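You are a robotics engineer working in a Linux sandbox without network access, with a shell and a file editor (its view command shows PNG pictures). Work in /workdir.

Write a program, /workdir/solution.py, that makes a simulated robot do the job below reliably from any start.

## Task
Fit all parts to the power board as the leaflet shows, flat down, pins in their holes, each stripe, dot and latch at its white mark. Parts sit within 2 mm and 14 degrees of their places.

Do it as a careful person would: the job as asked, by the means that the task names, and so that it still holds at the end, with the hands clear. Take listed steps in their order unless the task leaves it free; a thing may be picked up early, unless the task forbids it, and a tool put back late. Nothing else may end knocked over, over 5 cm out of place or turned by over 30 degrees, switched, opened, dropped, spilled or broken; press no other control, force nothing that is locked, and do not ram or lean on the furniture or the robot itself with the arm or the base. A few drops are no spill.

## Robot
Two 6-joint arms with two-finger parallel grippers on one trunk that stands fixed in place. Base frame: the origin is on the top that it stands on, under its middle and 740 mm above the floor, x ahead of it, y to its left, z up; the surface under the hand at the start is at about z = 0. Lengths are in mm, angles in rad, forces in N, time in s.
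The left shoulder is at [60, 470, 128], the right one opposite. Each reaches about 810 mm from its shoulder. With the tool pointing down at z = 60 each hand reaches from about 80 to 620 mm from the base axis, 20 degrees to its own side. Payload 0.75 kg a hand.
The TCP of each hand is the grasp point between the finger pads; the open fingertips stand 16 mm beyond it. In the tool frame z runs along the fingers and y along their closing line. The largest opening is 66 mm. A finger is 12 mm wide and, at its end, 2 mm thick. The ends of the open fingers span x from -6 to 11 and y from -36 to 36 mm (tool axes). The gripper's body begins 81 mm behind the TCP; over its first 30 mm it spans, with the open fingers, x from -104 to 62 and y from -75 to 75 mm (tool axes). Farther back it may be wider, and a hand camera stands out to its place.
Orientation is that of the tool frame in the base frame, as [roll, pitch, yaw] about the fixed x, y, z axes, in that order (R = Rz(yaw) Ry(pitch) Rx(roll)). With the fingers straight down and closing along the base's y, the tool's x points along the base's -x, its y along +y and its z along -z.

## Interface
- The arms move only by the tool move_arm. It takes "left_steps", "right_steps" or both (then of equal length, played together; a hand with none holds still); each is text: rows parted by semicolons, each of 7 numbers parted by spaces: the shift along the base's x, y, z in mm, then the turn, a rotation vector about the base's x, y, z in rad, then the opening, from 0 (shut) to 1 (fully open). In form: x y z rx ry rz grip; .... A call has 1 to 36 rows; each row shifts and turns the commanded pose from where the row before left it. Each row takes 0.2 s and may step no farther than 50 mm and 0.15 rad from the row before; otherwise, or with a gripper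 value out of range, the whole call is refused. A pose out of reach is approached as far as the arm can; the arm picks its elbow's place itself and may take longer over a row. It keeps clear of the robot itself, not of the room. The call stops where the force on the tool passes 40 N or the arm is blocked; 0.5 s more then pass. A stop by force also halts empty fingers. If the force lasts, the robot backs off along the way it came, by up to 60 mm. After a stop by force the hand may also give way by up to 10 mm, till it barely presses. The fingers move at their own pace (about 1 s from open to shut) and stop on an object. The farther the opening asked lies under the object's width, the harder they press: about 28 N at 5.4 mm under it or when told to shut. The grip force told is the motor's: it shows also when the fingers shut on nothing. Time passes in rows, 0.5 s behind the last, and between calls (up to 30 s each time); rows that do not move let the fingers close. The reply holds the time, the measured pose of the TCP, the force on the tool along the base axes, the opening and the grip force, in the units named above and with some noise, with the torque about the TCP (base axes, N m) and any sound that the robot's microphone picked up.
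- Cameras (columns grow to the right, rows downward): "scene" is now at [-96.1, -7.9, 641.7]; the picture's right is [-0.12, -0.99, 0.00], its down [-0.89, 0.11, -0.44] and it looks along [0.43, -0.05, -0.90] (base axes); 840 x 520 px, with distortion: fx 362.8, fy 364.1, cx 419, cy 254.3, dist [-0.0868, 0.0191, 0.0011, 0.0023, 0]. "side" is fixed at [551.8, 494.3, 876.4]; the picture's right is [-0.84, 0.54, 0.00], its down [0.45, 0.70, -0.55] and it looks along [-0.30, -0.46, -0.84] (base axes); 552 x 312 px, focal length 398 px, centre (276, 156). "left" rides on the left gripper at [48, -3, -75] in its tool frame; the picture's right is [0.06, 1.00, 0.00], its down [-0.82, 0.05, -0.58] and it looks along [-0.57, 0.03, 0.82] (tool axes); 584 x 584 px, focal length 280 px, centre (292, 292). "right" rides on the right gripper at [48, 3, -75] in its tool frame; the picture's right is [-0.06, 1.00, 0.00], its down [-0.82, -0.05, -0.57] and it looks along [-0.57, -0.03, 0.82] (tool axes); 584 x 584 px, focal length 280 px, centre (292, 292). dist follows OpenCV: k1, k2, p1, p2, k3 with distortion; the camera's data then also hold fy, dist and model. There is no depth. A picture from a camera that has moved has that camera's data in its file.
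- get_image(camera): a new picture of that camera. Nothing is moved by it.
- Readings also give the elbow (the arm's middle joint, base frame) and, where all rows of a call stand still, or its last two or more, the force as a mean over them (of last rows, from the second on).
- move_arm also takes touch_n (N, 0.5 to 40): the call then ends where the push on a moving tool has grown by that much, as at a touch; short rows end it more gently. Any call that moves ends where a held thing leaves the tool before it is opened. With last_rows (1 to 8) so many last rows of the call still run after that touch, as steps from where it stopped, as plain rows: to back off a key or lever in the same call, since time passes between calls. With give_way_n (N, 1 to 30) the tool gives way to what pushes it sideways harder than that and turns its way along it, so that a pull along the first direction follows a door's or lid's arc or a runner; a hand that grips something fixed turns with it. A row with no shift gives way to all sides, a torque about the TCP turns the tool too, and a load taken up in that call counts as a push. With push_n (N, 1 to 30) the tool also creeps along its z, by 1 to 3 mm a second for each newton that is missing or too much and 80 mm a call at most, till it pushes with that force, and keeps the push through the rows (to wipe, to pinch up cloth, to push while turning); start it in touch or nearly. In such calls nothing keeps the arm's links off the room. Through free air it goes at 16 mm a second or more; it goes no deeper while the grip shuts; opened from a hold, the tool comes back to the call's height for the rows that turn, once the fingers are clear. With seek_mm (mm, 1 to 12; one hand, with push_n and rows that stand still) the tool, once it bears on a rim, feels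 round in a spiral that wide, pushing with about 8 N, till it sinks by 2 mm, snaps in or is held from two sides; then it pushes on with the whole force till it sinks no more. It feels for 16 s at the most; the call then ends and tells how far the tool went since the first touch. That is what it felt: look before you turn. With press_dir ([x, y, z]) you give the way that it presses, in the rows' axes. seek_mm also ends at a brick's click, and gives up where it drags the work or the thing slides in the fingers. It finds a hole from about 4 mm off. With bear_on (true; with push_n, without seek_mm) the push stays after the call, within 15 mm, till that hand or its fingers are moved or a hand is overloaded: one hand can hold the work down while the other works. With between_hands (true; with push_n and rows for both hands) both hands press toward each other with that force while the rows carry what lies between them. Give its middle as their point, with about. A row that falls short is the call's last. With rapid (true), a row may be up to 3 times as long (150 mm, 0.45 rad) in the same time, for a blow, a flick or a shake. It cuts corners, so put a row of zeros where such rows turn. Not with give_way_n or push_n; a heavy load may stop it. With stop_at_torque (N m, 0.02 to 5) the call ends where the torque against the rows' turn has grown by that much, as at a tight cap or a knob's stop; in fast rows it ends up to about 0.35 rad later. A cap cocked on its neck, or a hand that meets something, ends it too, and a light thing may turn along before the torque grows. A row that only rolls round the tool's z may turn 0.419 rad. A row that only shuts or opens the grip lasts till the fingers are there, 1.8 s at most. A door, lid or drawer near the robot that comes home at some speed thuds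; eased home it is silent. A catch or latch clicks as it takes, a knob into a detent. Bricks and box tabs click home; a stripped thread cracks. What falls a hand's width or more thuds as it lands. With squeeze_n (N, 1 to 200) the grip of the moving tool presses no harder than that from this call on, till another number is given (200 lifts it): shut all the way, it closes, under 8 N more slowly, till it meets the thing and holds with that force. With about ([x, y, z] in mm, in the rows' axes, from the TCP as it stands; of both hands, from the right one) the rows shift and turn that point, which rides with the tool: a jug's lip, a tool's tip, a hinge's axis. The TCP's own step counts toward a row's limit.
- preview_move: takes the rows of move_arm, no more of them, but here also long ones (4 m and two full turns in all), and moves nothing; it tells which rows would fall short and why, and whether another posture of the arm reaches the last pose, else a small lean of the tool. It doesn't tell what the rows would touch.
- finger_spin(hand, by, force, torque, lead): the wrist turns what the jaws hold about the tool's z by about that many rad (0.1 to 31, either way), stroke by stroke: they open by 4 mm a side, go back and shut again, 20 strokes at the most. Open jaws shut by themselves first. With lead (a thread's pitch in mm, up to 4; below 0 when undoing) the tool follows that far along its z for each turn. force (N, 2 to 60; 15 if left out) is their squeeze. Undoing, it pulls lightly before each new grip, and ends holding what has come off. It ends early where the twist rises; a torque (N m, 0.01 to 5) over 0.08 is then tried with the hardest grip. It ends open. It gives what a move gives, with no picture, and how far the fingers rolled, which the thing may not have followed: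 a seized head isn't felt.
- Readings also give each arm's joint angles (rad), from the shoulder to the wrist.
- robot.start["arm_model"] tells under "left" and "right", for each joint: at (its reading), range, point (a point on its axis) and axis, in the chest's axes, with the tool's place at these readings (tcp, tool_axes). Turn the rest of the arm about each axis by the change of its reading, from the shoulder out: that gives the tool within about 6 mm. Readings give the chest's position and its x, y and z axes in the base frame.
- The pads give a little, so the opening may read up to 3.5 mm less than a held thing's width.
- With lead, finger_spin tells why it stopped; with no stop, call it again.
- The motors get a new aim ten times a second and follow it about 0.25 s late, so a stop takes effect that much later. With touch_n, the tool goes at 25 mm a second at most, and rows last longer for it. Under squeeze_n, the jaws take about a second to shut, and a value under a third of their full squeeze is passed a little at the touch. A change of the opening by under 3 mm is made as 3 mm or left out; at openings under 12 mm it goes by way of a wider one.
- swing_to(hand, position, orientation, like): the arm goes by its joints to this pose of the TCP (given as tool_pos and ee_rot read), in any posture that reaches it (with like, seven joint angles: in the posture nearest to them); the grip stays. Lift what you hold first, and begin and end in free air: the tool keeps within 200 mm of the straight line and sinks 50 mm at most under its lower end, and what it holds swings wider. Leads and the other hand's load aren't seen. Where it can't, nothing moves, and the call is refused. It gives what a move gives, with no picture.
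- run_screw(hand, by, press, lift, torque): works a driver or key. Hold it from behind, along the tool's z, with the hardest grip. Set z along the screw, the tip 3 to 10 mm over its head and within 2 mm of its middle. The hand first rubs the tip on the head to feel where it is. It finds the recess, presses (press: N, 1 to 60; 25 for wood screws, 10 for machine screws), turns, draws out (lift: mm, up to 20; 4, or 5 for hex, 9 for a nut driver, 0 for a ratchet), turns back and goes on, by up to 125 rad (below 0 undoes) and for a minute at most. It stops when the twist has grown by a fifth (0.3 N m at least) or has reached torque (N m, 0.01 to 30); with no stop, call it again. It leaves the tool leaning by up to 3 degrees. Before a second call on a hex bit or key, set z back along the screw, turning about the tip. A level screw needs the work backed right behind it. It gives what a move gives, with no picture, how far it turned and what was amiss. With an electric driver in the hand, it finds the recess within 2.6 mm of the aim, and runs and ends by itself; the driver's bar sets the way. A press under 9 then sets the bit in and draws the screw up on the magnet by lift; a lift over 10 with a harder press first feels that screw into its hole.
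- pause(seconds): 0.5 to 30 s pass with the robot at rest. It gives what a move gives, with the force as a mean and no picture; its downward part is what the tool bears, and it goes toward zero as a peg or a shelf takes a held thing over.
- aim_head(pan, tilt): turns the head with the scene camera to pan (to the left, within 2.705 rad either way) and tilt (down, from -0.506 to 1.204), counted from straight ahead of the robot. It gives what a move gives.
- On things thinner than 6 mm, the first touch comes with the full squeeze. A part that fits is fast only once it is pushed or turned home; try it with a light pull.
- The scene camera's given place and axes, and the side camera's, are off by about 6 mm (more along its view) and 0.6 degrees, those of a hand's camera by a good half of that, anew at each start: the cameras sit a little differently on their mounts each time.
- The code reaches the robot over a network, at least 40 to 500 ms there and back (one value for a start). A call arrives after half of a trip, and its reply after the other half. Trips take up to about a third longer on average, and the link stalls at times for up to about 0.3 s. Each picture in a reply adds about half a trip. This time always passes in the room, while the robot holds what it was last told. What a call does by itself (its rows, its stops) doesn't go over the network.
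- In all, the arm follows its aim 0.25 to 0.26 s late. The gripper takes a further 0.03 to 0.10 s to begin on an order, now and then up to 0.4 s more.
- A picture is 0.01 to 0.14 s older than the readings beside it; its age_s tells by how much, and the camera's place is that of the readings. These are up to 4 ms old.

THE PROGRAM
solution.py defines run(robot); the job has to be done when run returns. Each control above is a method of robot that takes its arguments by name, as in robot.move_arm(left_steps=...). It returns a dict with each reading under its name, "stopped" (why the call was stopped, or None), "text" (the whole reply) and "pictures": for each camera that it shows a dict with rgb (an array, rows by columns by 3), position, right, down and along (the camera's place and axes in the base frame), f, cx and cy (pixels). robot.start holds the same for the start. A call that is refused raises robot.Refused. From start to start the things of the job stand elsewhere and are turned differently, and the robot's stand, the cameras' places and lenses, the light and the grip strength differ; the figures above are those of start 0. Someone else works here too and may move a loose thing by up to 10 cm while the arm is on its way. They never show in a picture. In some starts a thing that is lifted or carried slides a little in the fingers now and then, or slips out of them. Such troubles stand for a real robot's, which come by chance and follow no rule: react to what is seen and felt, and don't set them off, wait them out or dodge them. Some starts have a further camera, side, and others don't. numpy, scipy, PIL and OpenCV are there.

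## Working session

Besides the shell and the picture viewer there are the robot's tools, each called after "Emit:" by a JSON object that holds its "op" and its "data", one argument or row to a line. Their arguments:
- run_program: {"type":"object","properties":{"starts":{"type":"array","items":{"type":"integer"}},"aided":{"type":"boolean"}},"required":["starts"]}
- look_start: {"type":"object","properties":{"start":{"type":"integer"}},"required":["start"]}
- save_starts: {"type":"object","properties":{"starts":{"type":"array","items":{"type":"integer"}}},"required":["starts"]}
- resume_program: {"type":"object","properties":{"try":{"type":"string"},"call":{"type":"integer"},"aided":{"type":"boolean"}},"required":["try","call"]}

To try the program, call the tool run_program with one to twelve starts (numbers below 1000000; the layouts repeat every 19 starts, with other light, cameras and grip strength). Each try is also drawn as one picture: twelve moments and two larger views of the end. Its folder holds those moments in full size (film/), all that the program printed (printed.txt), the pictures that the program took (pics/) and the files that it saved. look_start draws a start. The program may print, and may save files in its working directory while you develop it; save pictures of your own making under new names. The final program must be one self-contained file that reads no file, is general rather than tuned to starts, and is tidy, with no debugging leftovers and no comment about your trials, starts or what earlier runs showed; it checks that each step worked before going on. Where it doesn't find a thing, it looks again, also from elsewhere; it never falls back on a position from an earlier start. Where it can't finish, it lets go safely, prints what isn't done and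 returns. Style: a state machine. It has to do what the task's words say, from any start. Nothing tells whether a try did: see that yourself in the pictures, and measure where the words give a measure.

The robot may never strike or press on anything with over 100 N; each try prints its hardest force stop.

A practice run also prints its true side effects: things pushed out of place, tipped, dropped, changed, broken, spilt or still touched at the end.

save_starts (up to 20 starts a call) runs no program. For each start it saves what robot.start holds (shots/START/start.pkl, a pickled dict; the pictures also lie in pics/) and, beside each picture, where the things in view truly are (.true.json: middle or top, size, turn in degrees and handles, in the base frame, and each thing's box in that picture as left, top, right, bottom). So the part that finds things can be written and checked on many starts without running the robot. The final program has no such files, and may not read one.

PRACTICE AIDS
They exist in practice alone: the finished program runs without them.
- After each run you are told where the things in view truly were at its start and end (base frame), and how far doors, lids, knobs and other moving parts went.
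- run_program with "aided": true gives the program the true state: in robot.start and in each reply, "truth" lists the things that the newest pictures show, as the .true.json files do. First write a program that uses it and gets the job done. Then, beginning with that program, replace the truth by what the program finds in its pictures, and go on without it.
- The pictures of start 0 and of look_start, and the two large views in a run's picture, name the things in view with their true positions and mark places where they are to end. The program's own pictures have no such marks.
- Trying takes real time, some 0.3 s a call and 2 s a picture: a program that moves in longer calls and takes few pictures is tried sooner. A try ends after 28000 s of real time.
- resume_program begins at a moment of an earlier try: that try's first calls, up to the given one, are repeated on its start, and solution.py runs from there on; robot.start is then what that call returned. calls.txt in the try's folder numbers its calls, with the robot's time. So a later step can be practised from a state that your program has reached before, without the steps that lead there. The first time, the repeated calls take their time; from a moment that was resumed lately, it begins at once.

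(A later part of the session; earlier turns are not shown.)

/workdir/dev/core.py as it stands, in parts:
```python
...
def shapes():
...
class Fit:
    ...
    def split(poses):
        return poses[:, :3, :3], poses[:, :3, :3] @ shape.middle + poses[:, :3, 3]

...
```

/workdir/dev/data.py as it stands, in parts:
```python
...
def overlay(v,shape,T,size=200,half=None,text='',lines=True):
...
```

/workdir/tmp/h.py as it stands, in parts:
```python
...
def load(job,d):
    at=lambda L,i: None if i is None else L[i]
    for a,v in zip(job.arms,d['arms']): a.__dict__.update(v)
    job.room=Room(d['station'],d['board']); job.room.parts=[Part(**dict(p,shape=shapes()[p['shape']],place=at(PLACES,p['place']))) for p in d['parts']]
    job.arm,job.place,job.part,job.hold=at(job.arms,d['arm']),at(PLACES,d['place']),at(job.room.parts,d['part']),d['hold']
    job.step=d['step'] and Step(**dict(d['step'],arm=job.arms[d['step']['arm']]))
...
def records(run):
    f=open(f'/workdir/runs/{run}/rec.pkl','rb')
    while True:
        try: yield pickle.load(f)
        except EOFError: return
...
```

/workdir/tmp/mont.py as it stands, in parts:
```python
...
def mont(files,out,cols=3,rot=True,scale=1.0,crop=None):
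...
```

```bash
cd /workdir/runs; cat 014_start4/out.txt | cut -c1-220
```

```text
0 == prepare  t=0 cpu=1 real=0
4 == calibrate  t=5 cpu=2 real=8
20 calibrated left [0.3 0.7 0.8 0.7 0.6 0.5 1.1 0.9]
51 calibrated right [0.3 0.7 0.8 0.7 0.6 0.5 1.1 0.9 0.8 1.7 0.9 1.3 0.9 0.9 1.4 1.1]
65 == survey  t=77 cpu=7 real=121
65 found large transformer [('large t', np.float64(3.4), array([514., 183.,  21.]))]
65 found relay [('relay', np.float64(3.0), array([116., 152.,  12.]))]
65 found backlight connector [('backlig', np.float64(4.4), array([ 301., -397.,    7.]))]
65 found small transformer [('small t', np.float64(4.1), array([480., -24.,  22.]))]
65 found bulk capacitor [('bulk ca', np.float64(2.8), array([404., 314.,   9.]))]
65 found line choke [('line ch', np.float64(3.6), array([349., 198.,  26.]))]
65 found heat sink [('heat si', np.float64(3.2), array([ 444., -219.,   28.]))]
65 found film capacitor [('film ca', np.float64(3.1), array([349., 252.,  23.])), ('film ca', np.float64(2.9), array([215.,  72.,  14.]))]
65 found output connector [('output ', np.float64(4.1), array([ 499., -320.,   15.]))]
65 found mains connector [('mains c', np.float64(4.0), array([245., 300.,   5.]))]
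65 found drum choke [('drum ch', np.float64(3.6), array([ 193., -224.,    6.]))]
65 found small capacitor [('small c', np.float64(3.6), array([ 150., -299.,    6.])), ('small c', np.float64(3.3), array([517.,  43.,   5.])), ('small c', np.float64(3.2), array([ 341., -429.,    6.])), ('small c', np.fl
65 == choose  t=77 cpu=52 real=183
65 == examine CN1 t=77 cpu=52 real=183
72 examined mains connector q 4.4 last 4.2 tilt 90 [244.8 299.4   5.3] moved [ 0.3 -0.2  0.7] 3
72 == grasp CN1 t=119 cpu=54 real=219
72 plan left cost 11.1 rest 0 open 26.9 closing [-1.  0.  0.] tilt 0
74  sight q 5.2 [ 0.   0.2  0.   0.  -0.   0. ]
76  sight q 5.0 [-0.   0.   0.   0.   0.  -0.1]
78  arrived [-0.2  0.1 -0.8] [-0.   0.2  0.6] dz 0.8 [ 0.8 -0.7  3.5]
79  sight q 5.1 [-0.1 -0.2  0.   0.  -0.   0.2]
80  shut 14.9 of 15.9 30.5
82  hold q 4.8 [-0.2 -0.1 -0.1 -0.1  1.3  0.1] open 14.9
82 == carry CN1 t=132 cpu=55 real=238
82 carry cost 10.0 rest 0 [243.  149.5  18.9]
83 == set_down CN1 t=136 cpu=55 real=244
84  hold q 4.2 [-0.1  0.   0.  -0.  -0.4 -0.1] open 14.9
86  hold q 4.2 [-0.1  0.   0.  -0.1 -0.  -0. ] open 14.9
88  down [ 1.   2.7 -0.6 -0.  -0.3  0.3] [ 0.5 -1.6 10.6]
90 == examine CN1 t=143 cpu=55 real=256
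96 examined mains connector q 3.9 last 4.3 tilt 92 [250.3 148.4  18.6] moved [ 0.2 -0.2  0.3] 3
96 == grasp CN1 t=151 cpu=56 real=267
96 plan left cost 7.7 rest 1 open 26.9 closing [ 1. -0.  0.] tilt 42
98  sight q 4.8 [-0.5 -0.3  0.  -0.   0.   0.9]
100  sight q 5.0 [ 0.1 -0.2  0.  -0.   0.   0.2]
102  arrived [-1.4 -0.4 -1.4] [ 0.2  0.5 -0.1] dz 0.1 [ 0.9 -2.4  2.6]
103  sight q 4.9 [-0.1  0.   0.  -0.   0.   0.2]
104  shut 14.7 of 15.9 30.7
106  hold q 5.0 [ 0.1 -0.1  0.1  0.2  0.8 -0.1] open 14.7
106 == carry CN1 t=161 cpu=56 real=281
106 carry cost 3.9 rest 1 [278.4 196.3  14. ]
107 == set_down CN1 t=166 cpu=56 real=287
108  hold q 1.4 [ 0.2 -0.1  0.1 -0.3  1.   0.2] open 14.7
108   slip? q 1.3 0.8947536734566506 [-0.3 -0.   1.1 -1.   2.9 -0.2]
110  hold q 0.4 [ 0.   0.1  0.   0.1  0.8 -0.1] open 14.7
110   slip? q 0.5 1.334787874793379 [-0.8  0.1  1.5  0.1  2.4 -0.2]
112  down [-0.7 -0.7  2.6 -0.4 -2.8  0.1] [ 0.8 -0.9  8. ]
114 == examine CN1 t=174 cpu=57 real=297
120 examined mains connector q 3.8 last 3.5 tilt 69 [292.4 195.6  21. ] moved [15.  -0.1 -2.5] 72
120 == grasp CN1 t=182 cpu=57 real=308
120 plan left cost 4.1 rest 1 open 26.9 closing [ 1. -0.  0.] tilt 31
122  sight q 4.5 [ 0.5 -0.2  0.  -0.   0.1 -0.4]
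124  sight q 4.7 [ 0.4 -0.2  0.  -0.   0.1 -0.4]
126  arrived [-0.1 -0.3  0.2] [0.3 1.  0.1] dz -0.1 [-4.1  3.3  2.1]
127  sight q 5.0 [-0.2  0.3  0.  -0.   0.1  0.1]
128  shut 14.9 of 15.9 31.2
130  hold q 3.4 [-0.4 -0.1 -0.2 -0.1 -0.6  0.1] open 14.9
130 == carry CN1 t=196 cpu=58 real=325
130 carry cost 3.6 rest 1 [278.4 196.3  14. ]
131 == set_down CN1 t=200 cpu=58 real=329
132  hold q 4.9 [ 0.1  0.   0.  -0.1  0.3  0.1] open 14.9
134  hold q 4.7 [ 0.   0.1  0.  -0.   0.2  0.1] open 14.9
136  down [-2.2  2.   4.   0.7 -0.1 -0.1] [ 1.6 -2.3 10.7]
138 == examine CN1 t=207 cpu=58 real=340
144 examined mains connector q 4.3 last 4.6 tilt 23 [273.6 197.4  22. ] moved [-2.6 -0.8 -3. ] 23
144 == grasp CN1 t=213 cpu=58 real=348
144 plan left cost 0.2 final open 23.0 closing [-0. -1.  0.] tilt 23
146  sight q 4.9 [ 0.1  0.3  0.  -0.   0.   0.8]
148  sight q 4.8 [ 0.2 -0.1 -0.   0.   0.   0.1]
150  arrived [ 0.1  1.5 -0.9] [ 0.3 -0.2 -0.1] dz 0.9 [ 0.6 -1.3  3.5]
151  sight q 5.0 [-0.2  0.   0.  -0.   0.   0.2]
152  shut 11.0 of 11.9 30.6
154  hold q 5.0 [-0.1 -0.1 -0.   0.1 -1.3 -0.2] open 11.0
154 == carry CN1 t=223 cpu=59 real=362
154 carry cost 0.0 final [303.5  62.2  24. ]
155 == insert CN1 t=230 cpu=59 real=369
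156  board 40 [-0.   0.1 -0. ]
156  hold q 1.8 [-0.   0.1 -0.   0.1 -0.4 -0.1] open 11.0
156   slip? q 2.0 1.0716046855160444 [ 0.2  0.1 -1.1  0.4 -1.8  0. ]
156  miss [ 0.6  1.4 37.9 -0.  -0.5  0.4] [-4.1  7.9 -1.1]
158  board 33 [ 0.1 -0.   0. ]
158  hold q 2.5 [-0.   0.  -0.   0.  -0.3 -0.1] open 11.0
158  miss [ 0.2  1.1 15.7  0.4 -0.2  0.1] [ 1.4 -1.4  3.5]
160  board 29 [ 0. -0. -0.]
160  hold q 2.5 [-0.   0.  -0.   0.  -0.2 -0. ] open 11.0
160  miss [-1.2 -0.8  8.9  0.3 -0.1  0. ] [ 1.  -1.3  3.1]
162  board 26 [-0.1  0.2  0. ]
162  hold q 2.1 [-0.  -0.  -0.   0.  -0.1 -0. ] open 11.0
162  miss [-1.  -0.2  2.9  0.1 -0.1  0. ] [ 0.6 -1.1  7.1]
164  board 26 [ 0.1 -0.1 -0. ]
164  hold q 2.2 [-0.1  0.  -0.  -0.  -0.5  0. ] open 11.0
164  miss [ 0.1 -0.3 -1.6  0.3 -0.1  0.1] [-0.6 -0.2 16.3]
164 seated after 0 [-0.1  0.3  1.6]
166 == check CN1 t=240 cpu=59 real=390
169 CHECK CN1 q 2.9 [ 0.2 -0.5 -0.7 -2.2  1.5 -0.1]
169 == choose CN1 t=244 cpu=59 real=395
169 == examine CN2 t=244 cpu=59 real=395
176 examined output connector q 3.9 last 3.9 tilt 76 [ 498.6 -319.7   14.8] moved [-0.5  0.2 -0. ] 7
176 == grasp CN2 t=256 cpu=61 real=409
176 plan right cost 10.2 rest 0 open 36.9 closing [ 1. -0.  0.] tilt 1
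178  sight q 3.8 [-0.1 -0.   0.   0.   0.  -0.5]
180  sight q 3.5 [-0.2 -0.1 -0.  -0.  -0.   0. ]
182  arrived [-1.3  0.  -1. ] [-0.  -0.3 -0.6] dz 1.0 [ 2.3 -0.2  3.5]
183  sight q 3.2 [-0.3  0.1 -0.  -0.1 -0.1  0.1]
184  shut 25.0 of 25.9 31.0
186  hold q 4.1 [-0.1  0.  -0.1 -0.4  3.3  0.7] open 25.0
186 == carry CN2 t=266 cpu=62 real=422
186 carry cost 9.9 rest 0 [ 278.6 -280.1   21. ]
187 == set_down CN2 t=268 cpu=62 real=424
188  hold q 4.0 [ 0.  -0.1 -0.  -0.3  1.7  0.4] open 25.0
190  hold q 4.0 [ 0.  -0.  -0.  -0.3  1.9  0.5] open 25.0
192  down [-3.8 -0.3 -0.9 -0.1  0.  -0.1] [1.4 0.3 4.1]
194 == examine CN2 t=275 cpu=62 real=434
200 examined output connector q 3.8 last 3.4 tilt 92 [ 282.  -285.1   21. ] moved [ 1.1 -1.2  1. ] 2
200 == grasp CN2 t=284 cpu=63 real=445
200 plan right cost 5.7 rest 1 open 36.9 closing [ 1. -0.  0.] tilt 48
202  sight q 3.8 [-0.4  0.2  0.  -0.  -0.1  0.8]
204  sight q 3.8 [-0.4 -0.1  0.  -0.  -0.1  0.1]
206  arrived [-0.8 -0.1 -0.1] [-0.1 -0.2  0.5] dz 0.6 [2.4 1.6 3.2]
207  sight q 3.7 [ 0.2 -0.2  0.  -0.  -0.1  0.3]
208  shut 25.0 of 25.9 31.2
210  hold q 4.3 [-0.1  0.  -0.1  0.3  1.7 -0.4] open 25.0
210 == carry CN2 t=297 cpu=63 real=461
210 carry cost 4.8 rest 1 [ 255.2 -324.    14. ]
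211 == set_down CN2 t=302 cpu=63 real=466
212  hold q 3.8 [ 0.1 -0.  -0.1  0.   0.8 -0. ] open 25.0
214  hold q 3.9 [ 0.1  0.  -0.1  0.   0.7  0. ] open 25.0
216  down [ 0.1 -0.6  3.1  0.2 -0.6 -0.1] [ 5.   3.2 13.1]
218 == examine CN2 t=309 cpu=63 real=475
224 examined output connector q 4.0 last 3.3 tilt 72 [ 243.5 -331.3   20.8] moved [-11.8  -6.7  -3.2] 71
224 == grasp CN2 t=316 cpu=64 real=485
224 plan right cost 10.2 rest 0 open 36.9 closing [ 1. -0.  0.] tilt 3
226  sight q 4.0 [ 0.1 -0.1 -0.  -0.   0.   0.9]
228  sight q 4.0 [ 0.   0.1 -0.   0.   0.  -0. ]
230  arrived [ 1.1 -0.4  0.3] [-0.   0.1 -0.2] dz -0.2 [0.9 0.8 4.4]
231  sight q 3.9 [ 0.2 -0.1 -0.  -0.   0.1 -0. ]
232  shut 25.0 of 25.9 31.3
234  hold q 3.5 [-0.2  0.1 -0.1  0.2 -1.3 -0.3] open 25.0
234 == carry CN2 t=329 cpu=64 real=500
234 carry cost 10.2 rest 0 [ 277.7 -283.6   21. ]
235 == set_down CN2 t=334 cpu=65 real=504
236  hold q 3.5 [-0.1 -0.  -0.   0.1 -0.7 -0.2] open 25.0
238  hold q 3.8 [-0.3 -0.  -0.1  0.   3.1 -0. ] open 25.0
240  down [-0.2  1.7 -0.9  0.1 -0.1 -0. ] [ 1.2 -0.5  7.5]
242 == examine CN2 t=341 cpu=65 real=511
248 examined output connector q 3.7 last 3.1 tilt 92 [ 285.3 -281.6   20.8] moved [0.7 0.4 0.6] 2
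248 == grasp CN2 t=349 cpu=65 real=521
248 plan right cost 5.9 rest 1 open 36.9 closing [-1.  0.  0.] tilt 48
250  sight q 4.5 [-0.2 -0.2 -0.   0.   0.   0.4]
252  sight q 4.5 [-0.3 -0.  -0.  -0.   0.   0.4]
254  arrived [-0.7 -0.8  1.8] [-0.3  0.9 -0.1] dz -1.7 [-9.7 -3.5  4.2]
255  sight q 4.3 [-0.3 -0.   0.  -0.   0.  -0.7]
256  shut 25.0 of 25.9 30.7
258  hold q 4.4 [ 0.1  0.   0.1 -0.1 -0.1  0. ] open 25.0
258 == carry CN2 t=359 cpu=66 real=535
258 carry cost 4.1 rest 1 [ 323.8 -213.1   14. ]
259 == set_down CN2 t=365 cpu=66 real=540
260  hold q 4.1 [0.1 0.1 0.1 0.  0.8 0. ] open 25.0
262  hold q 3.7 [0.2 0.1 0.1 0.1 0.9 0. ] open 25.0
264  down [ 0.8  0.3  2.6  0.6 -0.4 -0.6] [ 6.4  2.5 10.4]
266 == examine CN2 t=372 cpu=66 real=548
272 examined output connector q 3.8 last 3.6 tilt 89 [ 338.  -212.4   18.9] moved [13.5  0.5 -4.8] 89
272 == grasp CN2 t=381 cpu=67 real=558
272 plan right cost 7.5 rest 1 open 36.9 closing [ 1. -0.  0.] tilt 45
275  sight q 4.6 [-0.6 -0.5  0.  -0.   0.1  1.9]
277  sight q 4.6 [-0.  0.  0. -0.  0. -0.]
279  arrived [ 1.5 -0.2  1.3] [ 0.   0.  -0.1] dz 0.2 [2.9 1.3 3. ]
280  sight q 4.7 [-0.2 -0.  -0.  -0.   0.   0. ]
281  shut 25.0 of 25.9 31.3
283  hold q 4.6 [ 0.2  0.   0.2  0.1  1.4 -0.1] open 25.0
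283 == carry CN2 t=398 cpu=67 real=574
283 carry cost 4.3 rest 1 [ 415.  -301.9   14. ]
284 == set_down CN2 t=403 cpu=67 real=578
285  hold q 4.1 [ 0.1 -0.   0.  -0.1  1.6  0.1] open 25.0
287  hold q 2.9 [0.1 0.  0.  0.  1.6 0.1] open 25.0
287   slip? q 2.9 0.9803869373388977 [-0.1  0.   0.4  0.3  4.4  0.3]
289  down [ 0.2 -0.8  3.5 -0.7 -1.2 -0.1] [2.7 0.1 9.5]
291 == examine CN2 t=410 cpu=67 real=590
297 examined output connector q 4.0 last 3.7 tilt 68 [ 427.5 -309.    21. ] moved [12.5 -6.4 -3.5] 70
297 == grasp CN2 t=420 cpu=68 real=600
297 plan right cost 4.0 rest 1 open 36.9 closing [ 1. -0.  0.] tilt 30
299  sight q 4.4 [-0.2  0.   0.   0.   0.1  0.2]
301  sight q 4.5 [ 0.1 -0.1 -0.   0.1  0.1 -0.1]
303  arrived [ 0.3 -0.  -0.9] [-0.1 -0.3  0.2] dz 0.6 [3.3 0.3 3.3]
304  sight q 4.6 [-0.1  0.   0.   0.   0.1 -0.1]
305  shut 25.0 of 25.9 31.2
307  hold q 4.6 [-0.5  0.1 -0.3 -0.  -0.4  0.1] open 25.0
307 == carry CN2 t=431 cpu=68 real=614
307 carry cost 3.4 rest 1 [ 255.2 -324.    14. ]
308 == set_down CN2 t=436 cpu=68 real=618
309  hold q 3.9 [-0.  -0.  -0.1 -0.  -0.3  0.1] open 25.0
311  hold q 3.8 [-0.  -0.  -0.1 -0.1 -0.2  0.1] open 25.0
313  down [-1.5  2.5  3.2 -0.2  0.3  0.2] [ 3.5  1.1 15.5]
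315 == examine CN2 t=443 cpu=68 real=627
321 examined output connector q 3.8 last 3.5 tilt 91 [ 240.4 -328.9   21.3] moved [-13.4  -7.4  -2.8] 91
321 == grasp CN2 t=450 cpu=69 real=636
321 plan right cost 10.3 rest 0 open 36.9 closing [ 1. -0.  0.] tilt 14
323  sight q 4.0 [ 0.6  0.4 -0.   0.   0.   0.2]
325  sight q 4.7 [-0.4 -0.2 -0.  -0.   0.1 -0.3]
327  arrived [ 0.1  0.2 -0. ] [-0.1 -0.2  0.3] dz 0.0 [1.6 1.4 4.1]
328  sight q 4.6 [ 0.  -0.1  0.   0.  -0.  -0.1]
329  shut 24.8 of 25.9 31.2
331  hold q 4.5 [-0.6  0.2 -0.2  0.1 -2.2 -0.2] open 24.8
331 == carry CN2 t=462 cpu=69 real=649
331 carry cost 10.1 rest 0 [ 323.8 -220.1   21. ]
332 == set_down CN2 t=466 cpu=70 real=653
333  hold q 4.7 [-0.1 -0.2 -0.1  0.1 -0.1  0.3] open 24.8
335  hold q 4.4 [-0.  -0.2 -0.1 -0.  -0.3  0.2] open 24.8
337  down [-0.5  1.2 -1.4  0.2 -0.2 -0.5] [1.2 0.4 6.2]
339 == examine CN2 t=473 cpu=70 real=662
345 examined output connector q 4.1 last 3.9 tilt 91 [ 323.2 -211.6   21. ] moved [-0.2  0.3  1.3] 1
345 == grasp CN2 t=480 cpu=70 real=670
345 plan right cost 5.8 rest 1 open 36.9 closing [ 1. -0.  0.] tilt 47
347  sight q 4.0 [-0.1 -0.1 -0.   0.2  0.  -0. ]
349  sight q 3.8 [-0.1 -0.3 -0.   0.2  0.   0.2]
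351  arrived [-0.8  0.6 -1.4] [-0.3 -0.  -0.4] dz 1.5 [0.2 1.6 2.9]
352  sight q 3.7 [ 0.1 -0.2 -0.   0.2  0.   0.1]
353  shut 25.0 of 25.9 30.9
355  hold q 3.6 [-0.5 -0.  -0.3  0.3  2.  -0.5] open 25.0
355 == carry CN2 t=489 cpu=71 real=681
355 carry cost 3.6 rest 1 [ 255.2 -324.    14. ]
356 == set_down CN2 t=494 cpu=71 real=685
357  hold q 4.4 [-0.1  0.1 -0.2  0.  -0.8 -0.1] open 25.0
359  hold q 4.0 [-0.1  0.1 -0.2  0.1 -0.9 -0.1] open 25.0
361  down [-1.4  1.1  3.1 -0.2  0.7  0.2] [ 6.3  2.7 15.8]
363 == examine CN2 t=501 cpu=71 real=694
369 examined output connector q 4.0 last 4.3 tilt 93 [ 240.9 -330.    20.9] moved [-13.   -7.1  -3.3] 94
369 == grasp CN2 t=507 cpu=71 real=701
369 plan right cost 10.3 rest 0 open 36.9 closing [ 1. -0.  0.] tilt 12
371  sight q 4.2 [ 0.5  0.4  0.   0.  -0.  -0. ]
373  sight q 4.7 [-0.5 -0.3 -0.  -0.1  0.1  0.2]
375  arrived [0.9 0.  0.9] [ 0.1 -0.3  0.2] dz -0.7 [1.6 1.7 4. ]
376  sight q 4.7 [ 0.2 -0.1 -0.  -0.   0.  -0.6]
377  shut 25.0 of 25.9 30.6
379  hold q 4.5 [-0.3  0.1 -0.1 -0.1 -0.6  0.4] open 25.0
379 == carry CN2 t=517 cpu=72 real=712
379 carry cost 10.2 rest 0 [ 323.8 -220.1   21. ]
380 == set_down CN2 t=522 cpu=72 real=716
381  hold q 4.5 [-0.1 -0.2 -0.  -0.   0.3  0.4] open 25.0
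383  hold q 4.5 [-0.1 -0.1 -0.  -0.1  0.6  0.2] open 25.0
385  down [-0.   1.  -0.7  0.1 -0.4 -0.1] [1.1 0.1 6.9]
387 == examine CN2 t=529 cpu=72 real=723
393 examined output connector q 3.8 last 3.2 tilt 92 [ 324.  -211.6   20.9] moved [0.2 0.5 0.5] 3
393 == grasp CN2 t=539 cpu=73 real=732
393 plan right cost 6.0 rest 1 open 36.9 closing [ 1. -0.  0.] tilt 48
395  sight q 4.0 [-0.1 -0.8  0.   0.1  0.   0.4]
397  sight q 3.8 [ 0.  -0.4  0.   0.1  0.   0.1]
399  arrived [ 1.  -0.9  2.3] [-0.5  0.4 -0.2] dz -2.3 [-6.1 -9.2  2.6]
400  sight q 3.7 [-0.1 -0.   0.   0.1 -0.   0. ]
401  shut 24.8 of 25.9 31.3
403  hold q 3.4 [-0.2  0.  -0.1 -0.   1.9 -0. ] open 25.0
403 == carry CN2 t=551 cpu=73 real=746
403 carry cost 5.0 rest 1 [ 255.2 -324.    14. ]
404 == set_down CN2 t=556 cpu=73 real=749
405  hold q 4.0 [ 0.   0.  -0.1  0.   0.7 -0. ] open 25.0
407  hold q 3.6 [ 0.   0.  -0.1 -0.   0.5 -0. ] open 25.0
409  down [-1.6 -2.   3.4  0.2  0.1  0.1] [10.7  7.5 20.1]
411 == examine CN2 t=563 cpu=73 real=757
417 examined output connector q 3.9 last 3.8 tilt 91 [ 239.3 -332.8   21. ] moved [-14.4  -6.8  -3.4] 91
417 == grasp CN2 t=569 cpu=74 real=763
417 plan right cost 10.3 rest 0 open 36.9 closing [ 1. -0.  0.] tilt 14
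419  sight q 4.8 [ 0.1  0.1 -0.  -0.   0.1  0.5]
421  sight q 4.7 [ 0.2 -0.   0.  -0.   0.  -0.5]
423  arrived [0.7 0.8 0. ] [-0.1  0.1  0.3] dz 0.2 [2.2 0.8 3.7]
424  sight q 4.6 [ 0.   0.1 -0.   0.   0.  -0.2]
425  shut 24.8 of 25.9 30.6
427  hold q 4.4 [-0.4  0.2 -0.1  0.1 -1.7 -0.2] open 24.8
427 == carry CN2 t=580 cpu=74 real=775
427 carry cost 10.0 rest 0 [ 323.8 -220.1   21. ]
428 == set_down CN2 t=584 cpu=74 real=779
429  hold q 4.7 [-0.  -0.3 -0.   0.1 -0.2  0.3] open 24.8
431  hold q 4.3 [ 0.  -0.2 -0.1 -0.1 -0.2 -0. ] open 24.8
433  down [ 0.7 -0.7 -1.4 -0.2 -0.1 -0.5] [0.9 0.1 5. ]
435 == examine CN2 t=591 cpu=75 real=788
441 examined output connector q 3.8 last 3.4 tilt 91 [ 325.2 -213.3   21.1] moved [0.7 0.5 1.5] 1
441 == grasp CN2 t=602 cpu=75 real=797
441 plan right cost 5.6 rest 1 open 36.9 closing [ 1. -0.  0.] tilt 47
443  sight q 4.0 [-0.1 -0.5 -0.   0.2  0.   0.5]
445  sight q 3.7 [ 0.1  0.2 -0.   0.2 -0.   0.3]
447  arrived [ 1.  -0.3  2.3] [-0.3  0.4 -0.3] dz -2.3 [-5.9 -7.5  2.4]
448  sight q 3.7 [ 0.1 -0.  -0.   0.1  0.   0.1]
449  shut 25.0 of 25.9 31.4
451  hold q 3.5 [-0.3  0.1 -0.1 -0.   0.8  0.1] open 24.8
451 == carry CN2 t=614 cpu=75 real=812
451 carry cost 5.1 rest 1 [ 255.2 -324.    14. ]
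452 == set_down CN2 t=619 cpu=76 real=818
453  hold q 4.4 [-0.   0.  -0.  -0.   0.4 -0. ] open 24.8
455  hold q 3.7 [-0.   0.  -0.1 -0.   0.2  0. ] open 24.8
457  down [-0.2 -2.6  4.2 -0.3  0.1  0.3] [ 9.5  5.1 21.4]
459 == examine CN2 t=626 cpu=76 real=829
465 examined output connector q 3.9 last 3.7 tilt 70 [ 243.1 -333.7   20.3] moved [-11.9  -7.1  -4.8] 70
465 == grasp CN2 t=632 cpu=76 real=837
465 plan right cost 10.3 rest 0 open 36.9 closing [ 1. -0.  0.] tilt 5
467  sight q 4.1 [-0.2  0.3 -0.  -0.  -0.   0.3]
469  sight q 4.1 [ 0.4  0.  -0.  -0.   0.  -0.2]
471  arrived [-0.3  0.3  0. ] [ 0.1 -0.3  0.1] dz -0.0 [1.2 1.7 3.8]
472  sight q 4.1 [ 0.1  0.  -0.  -0.1  0.1  0. ]
473  shut 25.0 of 25.9 30.8
475  hold q 3.8 [-0.  -0.1  0.   0.   1.1 -0.1] open 25.0
475 == carry CN2 t=642 cpu=77 real=851
475 carry cost 10.0 rest 0 [ 277.7 -283.6   21. ]
476 == set_down CN2 t=647 cpu=77 real=857
477  hold q 3.8 [-0.   0.1  0.   0.   0.2 -0. ] open 25.0
479  hold q 3.8 [ 0.   0.1  0.   0.   0.3 -0. ] open 25.0
481  down [ 0.7  1.5 -0.3 -0.  -0.3 -0.1] [1.6 0.2 6.3]
483 == examine CN2 t=654 cpu=77 real=867
489 examined output connector q 3.9 last 3.7 tilt 91 [ 285.8 -282.1   20.7] moved [ 0.4  0.  -0. ] 2
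489 == grasp CN2 t=663 cpu=78 real=878
489 plan right cost 5.8 rest 1 open 36.9 closing [-1.  0.  0.] tilt 47
491  sight q 4.5 [-0.2 -0.2 -0.  -0.   0.   1.2]
493  sight q 4.5 [-0.2 -0.3  0.  -0.   0.   0.4]
495  arrived [-0.7  0.3  0.4] [-0.  -0.3 -0.1] dz -0.8 [2.8 1.  3.1]
496  sight q 4.4 [ 0.1  0.2  0.  -0.   0.  -0.6]
497  shut 25.0 of 25.9 30.4
499  hold q 4.6 [-0.   0.   0.  -0.1  1.2  0.1] open 25.0
499 == carry CN2 t=674 cpu=78 real=891
499 carry cost 3.7 rest 1 [ 415.  -301.9   14. ]
500 == set_down CN2 t=679 cpu=78 real=895
501  hold q 4.3 [ 0.1  0.1  0.1 -0.1  1.2  0.1] open 25.0
503  hold q 3.6 [ 0.1  0.1  0.1 -0.   1.3  0. ] open 25.0
503   slip? q 3.6 0.9913556192246252 [-0.4  0.1  0.9  0.2  3.9 -0. ]
505  down [ 1.5  1.   3.2 -0.6 -1.4  0.4] [ 1.8 -0.4  9.7]
```

```bash
cd /workdir/runs; grep -E "examined|plan|down|carry cost|CHECK|SETB|STOP|seated|miss" 014_start0/out.txt | cut -c1-150 | head -70; ls 014_start4/pics | head -12; ls 014_start4/pics | wc -l; sed -n 108,116p 014_start4/calls.txt | cut -c1-200
```

```text
72 examined mains connector q 4.5 last 4.5 tilt 71 [132.5 233.5   6.2] moved [ 0.1 -0.2 -0.4] 3
72 plan left cost 4.8 rest 1 open 26.9 closing [ 1. -0.  0.] tilt 27
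82 carry cost 3.9 rest 1 [231. 243.  14.]
83 == set_down CN1 t=149 cpu=44 real=247
88  down [ 0.   0.3  2.5 -0.   0.2 -0.3] [-0.1 -1.4 10. ]
96 examined mains connector q 4.6 last 3.1 tilt 21 [228.9 242.9  22.4] moved [-2.1 -0.4 -1. ] 21
96 plan left cost 0.1 final open 23.0 closing [-0. -1.  0.] tilt 21
106 carry cost 0.0 final [254.3 107.6  24. ]
108  miss [ 0.1  0.6 38.8 -0.2 -0.6  0.4] [-4.3  8.1 -1.7]
110  miss [-0.3 -0.7 17.9  0.1 -0.2 -0.1] [ 0.9 -1.1  3.5]
112  miss [-0.1 -0.3  6.8  0.  -0.2 -0.1] [ 1.  -2.1  3.7]
114  miss [ 0.1 -0.3  2.8  0.1 -0.1 -0.1] [ 1.3 -2.8  4. ]
116  miss [ 0.7 -0.6 -1.1  0.2 -0.1 -0.1] [-1.2  0.5  7.9]
116 seated after 0 [-0.7  0.6  1.1]
121 CHECK CN1 q 3.9 [ 0.8 -0.5 -0.7 -0.7 -3.   0.1]
128 examined output connector q 4.5 last 4.5 tilt 92 [ 424.  -331.7    7.7] moved [0.2 0.1 0.2] 179
128 plan right cost 5.9 rest 1 open 36.9 closing [-1.  0.  0.] tilt 42
138 carry cost 4.1 rest 1 [ 301. -217.   14.]
138 SETBACK carry no free way
140 carry cost 4.1 rest 1 [ 301. -217.   14.]
141 == set_down CN2 t=241 cpu=48 real=371
146  down [ 0.2 -0.9  2.8  0.3  0.   0.3] [ 4.1  2.7 10.2]
154 examined output connector q 4.1 last 4.1 tilt 90 [ 313.4 -217.8   19. ] moved [12.2  0.1 -4.8] 90
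154 plan right cost 7.4 rest 1 open 36.9 closing [ 1. -0.  0.] tilt 40
164 carry cost 4.1 rest 1 [ 301. -217.   14.]
165 == set_down CN2 t=274 cpu=49 real=417
170  down [ 0.5  1.   3.1  0.3 -0.1  0.3] [ 3.5 -0.1 11.5]
178 examined output connector q 3.9 last 3.3 tilt 68 [ 314.6 -215.1   20.7] moved [13.2  0.9 -3.5] 68
178 plan right cost 4.1 rest 1 open 36.9 closing [ 1. -0.  0.] tilt 30
188 carry cost 3.8 rest 1 [ 251. -187.   14.]
189 == set_down CN2 t=312 cpu=51 real=464
194  down [-0.3 -0.9  2.7  0.1 -0.2  0.2] [ 6.5 11.3 17.4]
202 examined output connector q 4.0 last 3.5 tilt 91 [ 242.3 -203.3   20.8] moved [ -8.4 -15.4  -2.9] 91
202 plan right cost 10.3 rest 0 open 36.9 closing [ 1. -0.  0.] tilt 14
212 carry cost 9.9 rest 0 [ 294. -167.   21.]
213 == set_down CN2 t=344 cpu=52 real=504
218  down [ 0.5 -0.4 -0.2  0.   0.1 -0.3] [0.  1.2 4.1]
226 examined output connector q 3.9 last 3.9 tilt 92 [ 301.9 -167.4   21. ] moved [0.4 0.1 0.3] 2
226 plan right cost 5.9 rest 1 open 36.9 closing [ 1. -0.  0.] tilt 49
236 carry cost 5.6 rest 1 [ 201. -177.   14.]
237 == set_down CN2 t=378 cpu=53 real=541
242  down [ 0.3 -2.3  3.1 -0.3  0.1 -0. ] [ 1.9  5.4 13.2]
250 examined output connector q 4.0 last 4.2 tilt 91 [ 193.2 -192.9   21. ] moved [ -8.2 -13.6  -3.2] 91
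250 plan right cost 10.3 rest 0 open 36.9 closing [ 1. -0.  0.] tilt 14
260 carry cost 10.3 rest 0 [ 294. -167.   21.]
261 == set_down CN2 t=411 cpu=54 real=578
266  down [ 1.1  0.  -0.7  0.1 -0.4  0.4] [-1.   1.3  8.5]
274 examined output connector q 3.8 last 3.8 tilt 91 [ 302.8 -166.2   21. ] moved [0.6 0.7 0.7] 1
274 plan right cost 5.6 rest 1 open 36.9 closing [ 1. -0.  0.] tilt 47
284 carry cost 4.7 rest 1 [ 251. -187.   14.]
285 == set_down CN2 t=450 cpu=55 real=622
290  down [ 0.   0.2  2.7  0.2 -0.2 -0.3] [ 2.4  4.  11.6]
298 examined output connector q 4.3 last 4.1 tilt 70 [ 244.7 -198.1   20.4] moved [ -6.2 -11.2  -3.3] 69
298 plan right cost 5.2 rest 1 open 36.9 closing [ 1. -0.  0.] tilt 26
308 carry cost 4.7 rest 1 [ 201. -177.   14.]
309 == set_down CN2 t=484 cpu=56 real=659
314  down [-2.1 -0.2  3.2  0.3  0.3  0. ] [ 3.9  4.4 13. ]
322 examined output connector q 4.2 last 3.8 tilt 70 [ 192.5 -189.1   20.4] moved [ -6.5 -11.9  -3.9] 70
322 plan right cost 5.6 rest 1 open 36.9 closing [ 1. -0.  0.] tilt 27
332 carry cost 3.7 rest 1 [ 201. -177.   14.]
333 == set_down CN2 t=517 cpu=57 real=695
338  down [-0.3 -0.2  2.8  0.1  0.4  0.1] [ 1.5  4.4 12.6]
346 examined output connector q 4.3 last 4.2 tilt 69 [ 194.7 -189.4   20.6] moved [ -6.1 -12.1  -3.2] 70
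346 plan right cost 5.2 rest 1 open 36.9 closing [ 1. -0.  0.] tilt 25
356 carry cost 4.0 rest 1 [ 201. -177.   14.]
357 == set_down CN2 t=549 cpu=58 real=728
362  down [-0.1 -1.   2.7 -0.   0.2 -0.2] [ 1.9  6.4 12.9]
370 examined output connector q 4.5 last 4.5 tilt 68 [ 194.1 -190.2   20.4] moved [ -6.8 -12.2  -3.3] 68
370 plan right cost 5.0 rest 1 open 36.9 closing [ 1. -0.  0.] tilt 24
380 carry cost 4.4 rest 1 [ 201. -177.   14.]
000_left.json
000_left.png
000_right.json
000_right.png
000_scene.json
000_scene.png
000_side.json
000_side.png
004_scene.json
004_scene.png
006_left.json
006_left.png
404
108 166.5 s get_image
109 168.2 s move_arm
110 168.3 s get_image
111 169.7 s move_arm
112 170.7 s move_arm
113 171.7 s move_arm
114 173.5 s move_arm
115 175.4 s move_arm
116 175.5 s get_image
```

```bash
cd /workdir; cat dev/data.py | head -80; cat tmp/mont.py
```

```text
from core import *
import pickle,time,json,glob,os,sys
sys.path.insert(0,'/workdir/tmp'); from mont import mont
np.set_printoptions(precision=2,suppress=True,linewidth=190)
class Fake:
    def __init__(s,st): s.start=st
def load007(s):
    f=f'/workdir/tmp/cal007_{s}.pkl'
    st=pickle.load(open(f'/workdir/shots/{s}/start.pkl','rb')); arms={h:Arm(Fake(st),h) for h in SIDES}
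    L=pickle.load(open(f'/workdir/runs/007_start{s}/log.pkl','rb'))
    D=pickle.load(open('/workdir/tmp/reg.pkl','rb')); V=D['007',s]+D.get(('004',s),[])
    board=V[0]['B']; Bt=board.copy()
    S=[(arms[d['h']],inverse(SIDES[d['h']],d['told']@inv(camera_mount(SIDES[d['h']]))),inv(d['B'])@d['cam']) for d in V]
    board,m=calibrate(list(arms.values()),S,board)
    views=[]
    for i,e in enumerate(L):
        if e[0]!='pic': continue
        v=View(e[2]); v.tag=e[4]; v.name=e[1]; v.i=i; v.truth=e[5]
        if e[1] in SIDES:
            a=arms[e[1]]; v.q=inverse(a.side,v.told@inv(camera_mount(a.side))); v.tool=a.tool_at(v.q); v.pose=v.tool@a.mount; v.opening=e[3][e[1]+'_opening']
        views.append(v)
    return arms,board,board@inv(Bt),views
def gains(views,board):
    rng=np.random.default_rng(0); brown=carry(board,np.c_[rng.uniform(-115,115,300),rng.uniform(-70,70,300),np.zeros(300)])
    for h in SIDES:
        A=[]
        for v in views:
            if v.tag=='calib' and v.name==h:
                u=v.project(brown); ok=v.holds(u)&(u[:,1]<240); A.append(v.rgb[u[ok,1].round().astype(int),u[ok,0].round().astype(int)])
        g=BOARD_BROWN/np.median(np.vstack(A),0)
        for v in views:
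            if v.name==h: v.gain=g
def groups007(s):
    arms,board,W,views=load007(s); gains(views,board); G={}
    for v in views:
        if isinstance(v.tag,tuple): G.setdefault((v.tag[0],tuple(v.tag[1])),[]).append(v)
    return [(n.replace(' 2','').replace('bulk','bulk capacitor'),carry(W,p),V) for (n,p),V in G.items()]
def overlay(v,shape,T,size=200,half=None,text='',lines=True):
    c=carry(T,shape.middle); u=v.project(c); sc=v.f/((c-v.pose[:3,3])@v.pose[:3,2]); half=half or shape.radius+5
    k=size/(2*half*sc); M=np.array([[-k,0,size/2+k*u[0]],[0,-k,size/2+k*u[1]]])
    im=cv2.warpAffine(v.rgb[:,:,::-1],M,(size,size),flags=cv2.INTER_CUBIC); im=(255*np.clip(im*v.gain[::-1]/255.,0,1)**0.7).astype(np.uint8)
    f=lambda p: np.round((v.project(carry(T,p))@M[:,:2].T+M[:,2])*16).astype(int)
    if lines:
        pts,_,w,pin=shape.lines(carry(inv(T),v.pose[:3,3]))
        for p,i in zip(f(pts),pin): cv2.circle(im,tuple(p),10,(0,0,255) if i else (255,0,255),-1,cv2.LINE_AA,4)
    cv2.putText(im,text,(2,11),0,.38,(0,255,255))
    return im
def mkview(d):
    v=View.__new__(View); v.__dict__.update(d); return v
def loadlog(run):
    D=pickle.load(open(f'/workdir/runs/{run}/log.pkl','rb')); V=[]
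    for t,n,d in D['views']:
        v=mkview(d); v.tag=t; v.name=n; V.append(v)
    D['views']=V; return D
RUNS={1:'011_start1',**{s:f'012_start{s}' for s in (3,4,5,6,8,11,12)}}
for d in glob.glob('/workdir/runs/013_start*/log.pkl'): RUNS[int(d.split('start')[1].split('/')[0])]=d.split('/')[-2]
def truth(s,board):
    th={}
    for f in glob.glob(f'/workdir/shots/{s}/pics/*.true.json'):
        for t in json.load(open(f))['things']: th[(t['name'],tuple(t['centre']))]=t
    b=[t for t in th.values() if t['name']=='power board'][0]; W=board@inv(pose(rz(np.radians(b['yaw'])),(*b['centre'][:2],24)))
    return [(t['name'],carry(W,t['centre']),t['tilt']) for t in th.values() if t['name']!='power board']
def loadroom(s):
    D=loadlog(RUNS[s]); V=[v for v in D['views'] if v.name!='scene']
    for h in SIDES:
        g=balance([v for v in V if v.name==h and v.tag=='calib'],D['board'])
        for v in V:
            if v.name==h: v.gain=g
    f=f'/workdir/tmp/st{s}.pkl'
    if not os.path.exists(f): pickle.dump(find_station(V,1.0,np.radians(np.arange(-2,2.1,.25)))[0],open(f,'wb'))
    st=pickle.load(open(f'/workdir/shots/{s}/start.pkl','rb')); arms=[Arm(Fake(st),h) for h in SIDES]
    for a,e in zip(arms,D['errors']): a.errors=e; a.q=a.PARK.copy()
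    return Room(pickle.load(open(f,'rb')),D['board']),V,arms
import sys,cv2,numpy as np
def mont(files,out,cols=3,rot=True,scale=1.0,crop=None):
    ims=[]
    for f in files:
        im=cv2.imread(f) if isinstance(f,str) else f
        if crop: im=im[crop[1]:crop[3],crop[0]:crop[2]]
        if rot: im=im[::-1,::-1]
        im=cv2.resize(im,None,fx=scale,fy=scale,interpolation=cv2.INTER_CUBIC)
        if isinstance(f,str): cv2.putText(im,f.split('/')[-1][:-4],(3,14),0,0.45,(0,255,255),1)
        ims.append(im)
    h=max(i.shape[0] for i in ims); w=max(i.shape[1] for i in ims)
    ims=[cv2.copyMakeBorder(i,0,h-i.shape[0],0,w-i.shape[1],0) for i in ims]
    while len(ims)%cols: ims.append(np.zeros_like(ims[0]))
    cv2.imwrite(out,np.vstack([np.hstack(ims[i:i+cols]) for i in range(0,len(ims),cols)]))
if __name__=='__main__':
    import argparse
    a=argparse.ArgumentParser(); a.add_argument('files',nargs='+'); a.add_argument('-o',default='/workdir/tmp/a.png'); a.add_argument('-c',type=int,default=3); a.add_argument('-n',action='store_true'); a.add_argument('-s',type=float,default=1); a.add_argument('--crop',default=None)
    a=a.parse_args(); mont(a.files,a.o,a.c,not a.n,a.s,[int(v) for v in a.crop.split(',')] if a.crop else None)
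```

```bash
cd /workdir/runs/014_start4/pics; ls *.png | head -50 | tr '\n' ' '; python3 /workdir/tmp/mont.py 024_left.png 032_left.png 110_left.png 116_left.png 140_left.png 214_right.png -c 3 -s 1
```

```text
000_left.png 000_right.png 000_scene.png 000_side.png 004_scene.png 006_left.png 009_left.png 011_left.png 013_left.png 016_left.png 018_left.png 020_left.png 023_left.png 025_left.png 027_left.png 030_left.png 032_left.png 034_left.png 037_left.png 039_left.png 043_right.png 045_right.png 048_right.png 050_right.png 052_right.png 055_right.png 057_right.png 059_right.png 062_right.png 064_right.png 066_right.png 068_right.png 071_right.png 073_right.png 075_right.png 079_left.png 082_left.png 084_left.png 087_left.png 089_left.png 092_left.png 096_left.png 098_left.png 100_left.png 107_left.png 110_left.png 112_left.png 114_left.png 117_left.png 120_left.png [ WARN:0@0.018] global loadsave.cpp:275 findDecoder imread_('024_left.png'): can't open/read file: check file path/integrity
Traceback (most recent call last):
  File "/workdir/tmp/mont.py", line 18, in <module>
    a=a.parse_args(); mont(a.files,a.o,a.c,not a.n,a.s,[int(v) for v in a.crop.split(',')] if a.crop else None)
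                      ~~~~^^^^^^^^^^^^^^^^^^^^^^^^^^^^^^^^^^^^^^^^^^^^^^^^^^^^^^^^^^^^^^^^^^^^^^^^^^^^^^^^^^^^^
  File "/workdir/tmp/mont.py", line 7, in mont
    if rot: im=im[::-1,::-1]
               ~~^^^^^^^^^^^
TypeError: 'NoneType' object is not subscriptable
```

View /workdir/tmp/a.png

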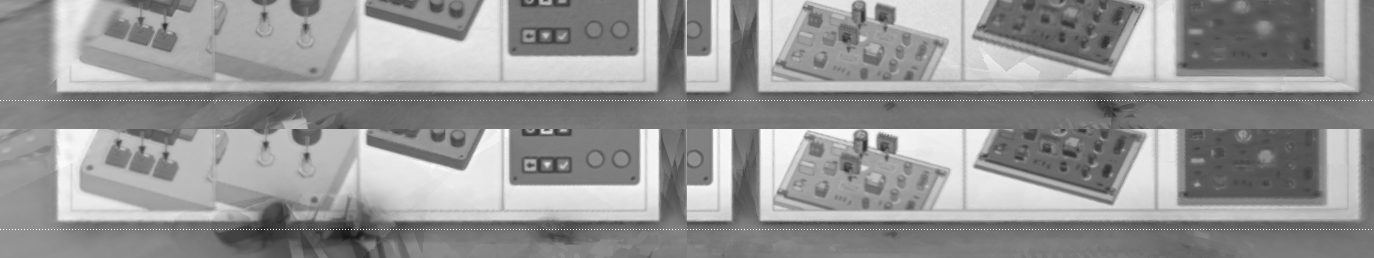

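```bash
cd /workdir/dev; cat > rv.py <<'E'
"""Helpers to look at a run: views by call number, overlays of fits."""
from data import *
def records(run):
    f=open(f'/workdir/runs/{run}/rec.pkl','rb')
    while True:
        try: yield pickle.load(f)
        except Exception: return
def loadrun(run):
    R=list(records(run)); files=sorted([f for f in glob.glob(f'/workdir/runs/{run}/pics/*.png') if f.endswith(('left.png','right.png'))],key=lambda f:int(os.path.basename(f).split('_')[0]))
    files=[f for f in files if int(os.path.basename(f).split('_')[0])>0]
    vs=[r for r in R if r[0]=='view']; files=files[len(files)-len(vs):] if len(files)>len(vs) else files
    V={}
    for r,f in zip(vs,files):
        v=Lazy(); v.__dict__.update(r[3]); v.file=f; v.name=r[2]; v.n=r[1]; V[r[1]]=v
    return R,V
class Lazy(View):
    def __init__(s): pass
    @functools.cached_property
    def rgb(s): return np.ascontiguousarray(cv2.imread(s.file)[:,:,::-1])
def full(v,scale=1):
    im=np.ascontiguousarray(cv2.resize(v.rgb[::-1,::-1,::-1],None,fx=scale,fy=scale,interpolation=cv2.INTER_AREA if scale<1 else cv2.INTER_CUBIC)); cv2.putText(im,str(v.n),(3,14),0,.5,(0,255,255)); return im
def state_at(R,n):
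    return [r for r in R if r[0]=='state' and r[1]<=n][-1]
if __name__=='__main__':
    # rv.py RUN full n n n | rv.py RUN fit n n n (all views of the fit)
    R,V=loadrun(sys.argv[1]); mode=sys.argv[2]; ns=[int(x) for x in sys.argv[3:]]; ims=[]
    if mode in('full','half'):
        ims=[full(V[max(k for k in V if k<=n)],1 if mode=='full' else .6) for n in ns]; cols=3 if mode=='full' else 4
    else:
        for r in R:
            if r[0]=='fit' and r[1] in ns:
                kind,T,k=r[3]
                for v in [V[n] for n in sorted(V) if n<=r[1]][-k:]:
                    ims+=[overlay(v,shapes()[kind],T,230,shapes()[kind].radius+9,text=f'{v.n} {r[2][:14]}',lines=l) for l in ((0,1) if mode=='fit' else (1,))]
        cols=6
    mont(ims,'/workdir/tmp/a.png',min(cols,len(ims)),False)
E
export PYTHONPATH=.:$PYTHONPATH; python3 rv.py 014_start4 full 24 26 110 116 140 214
```

```text
(no output)
```

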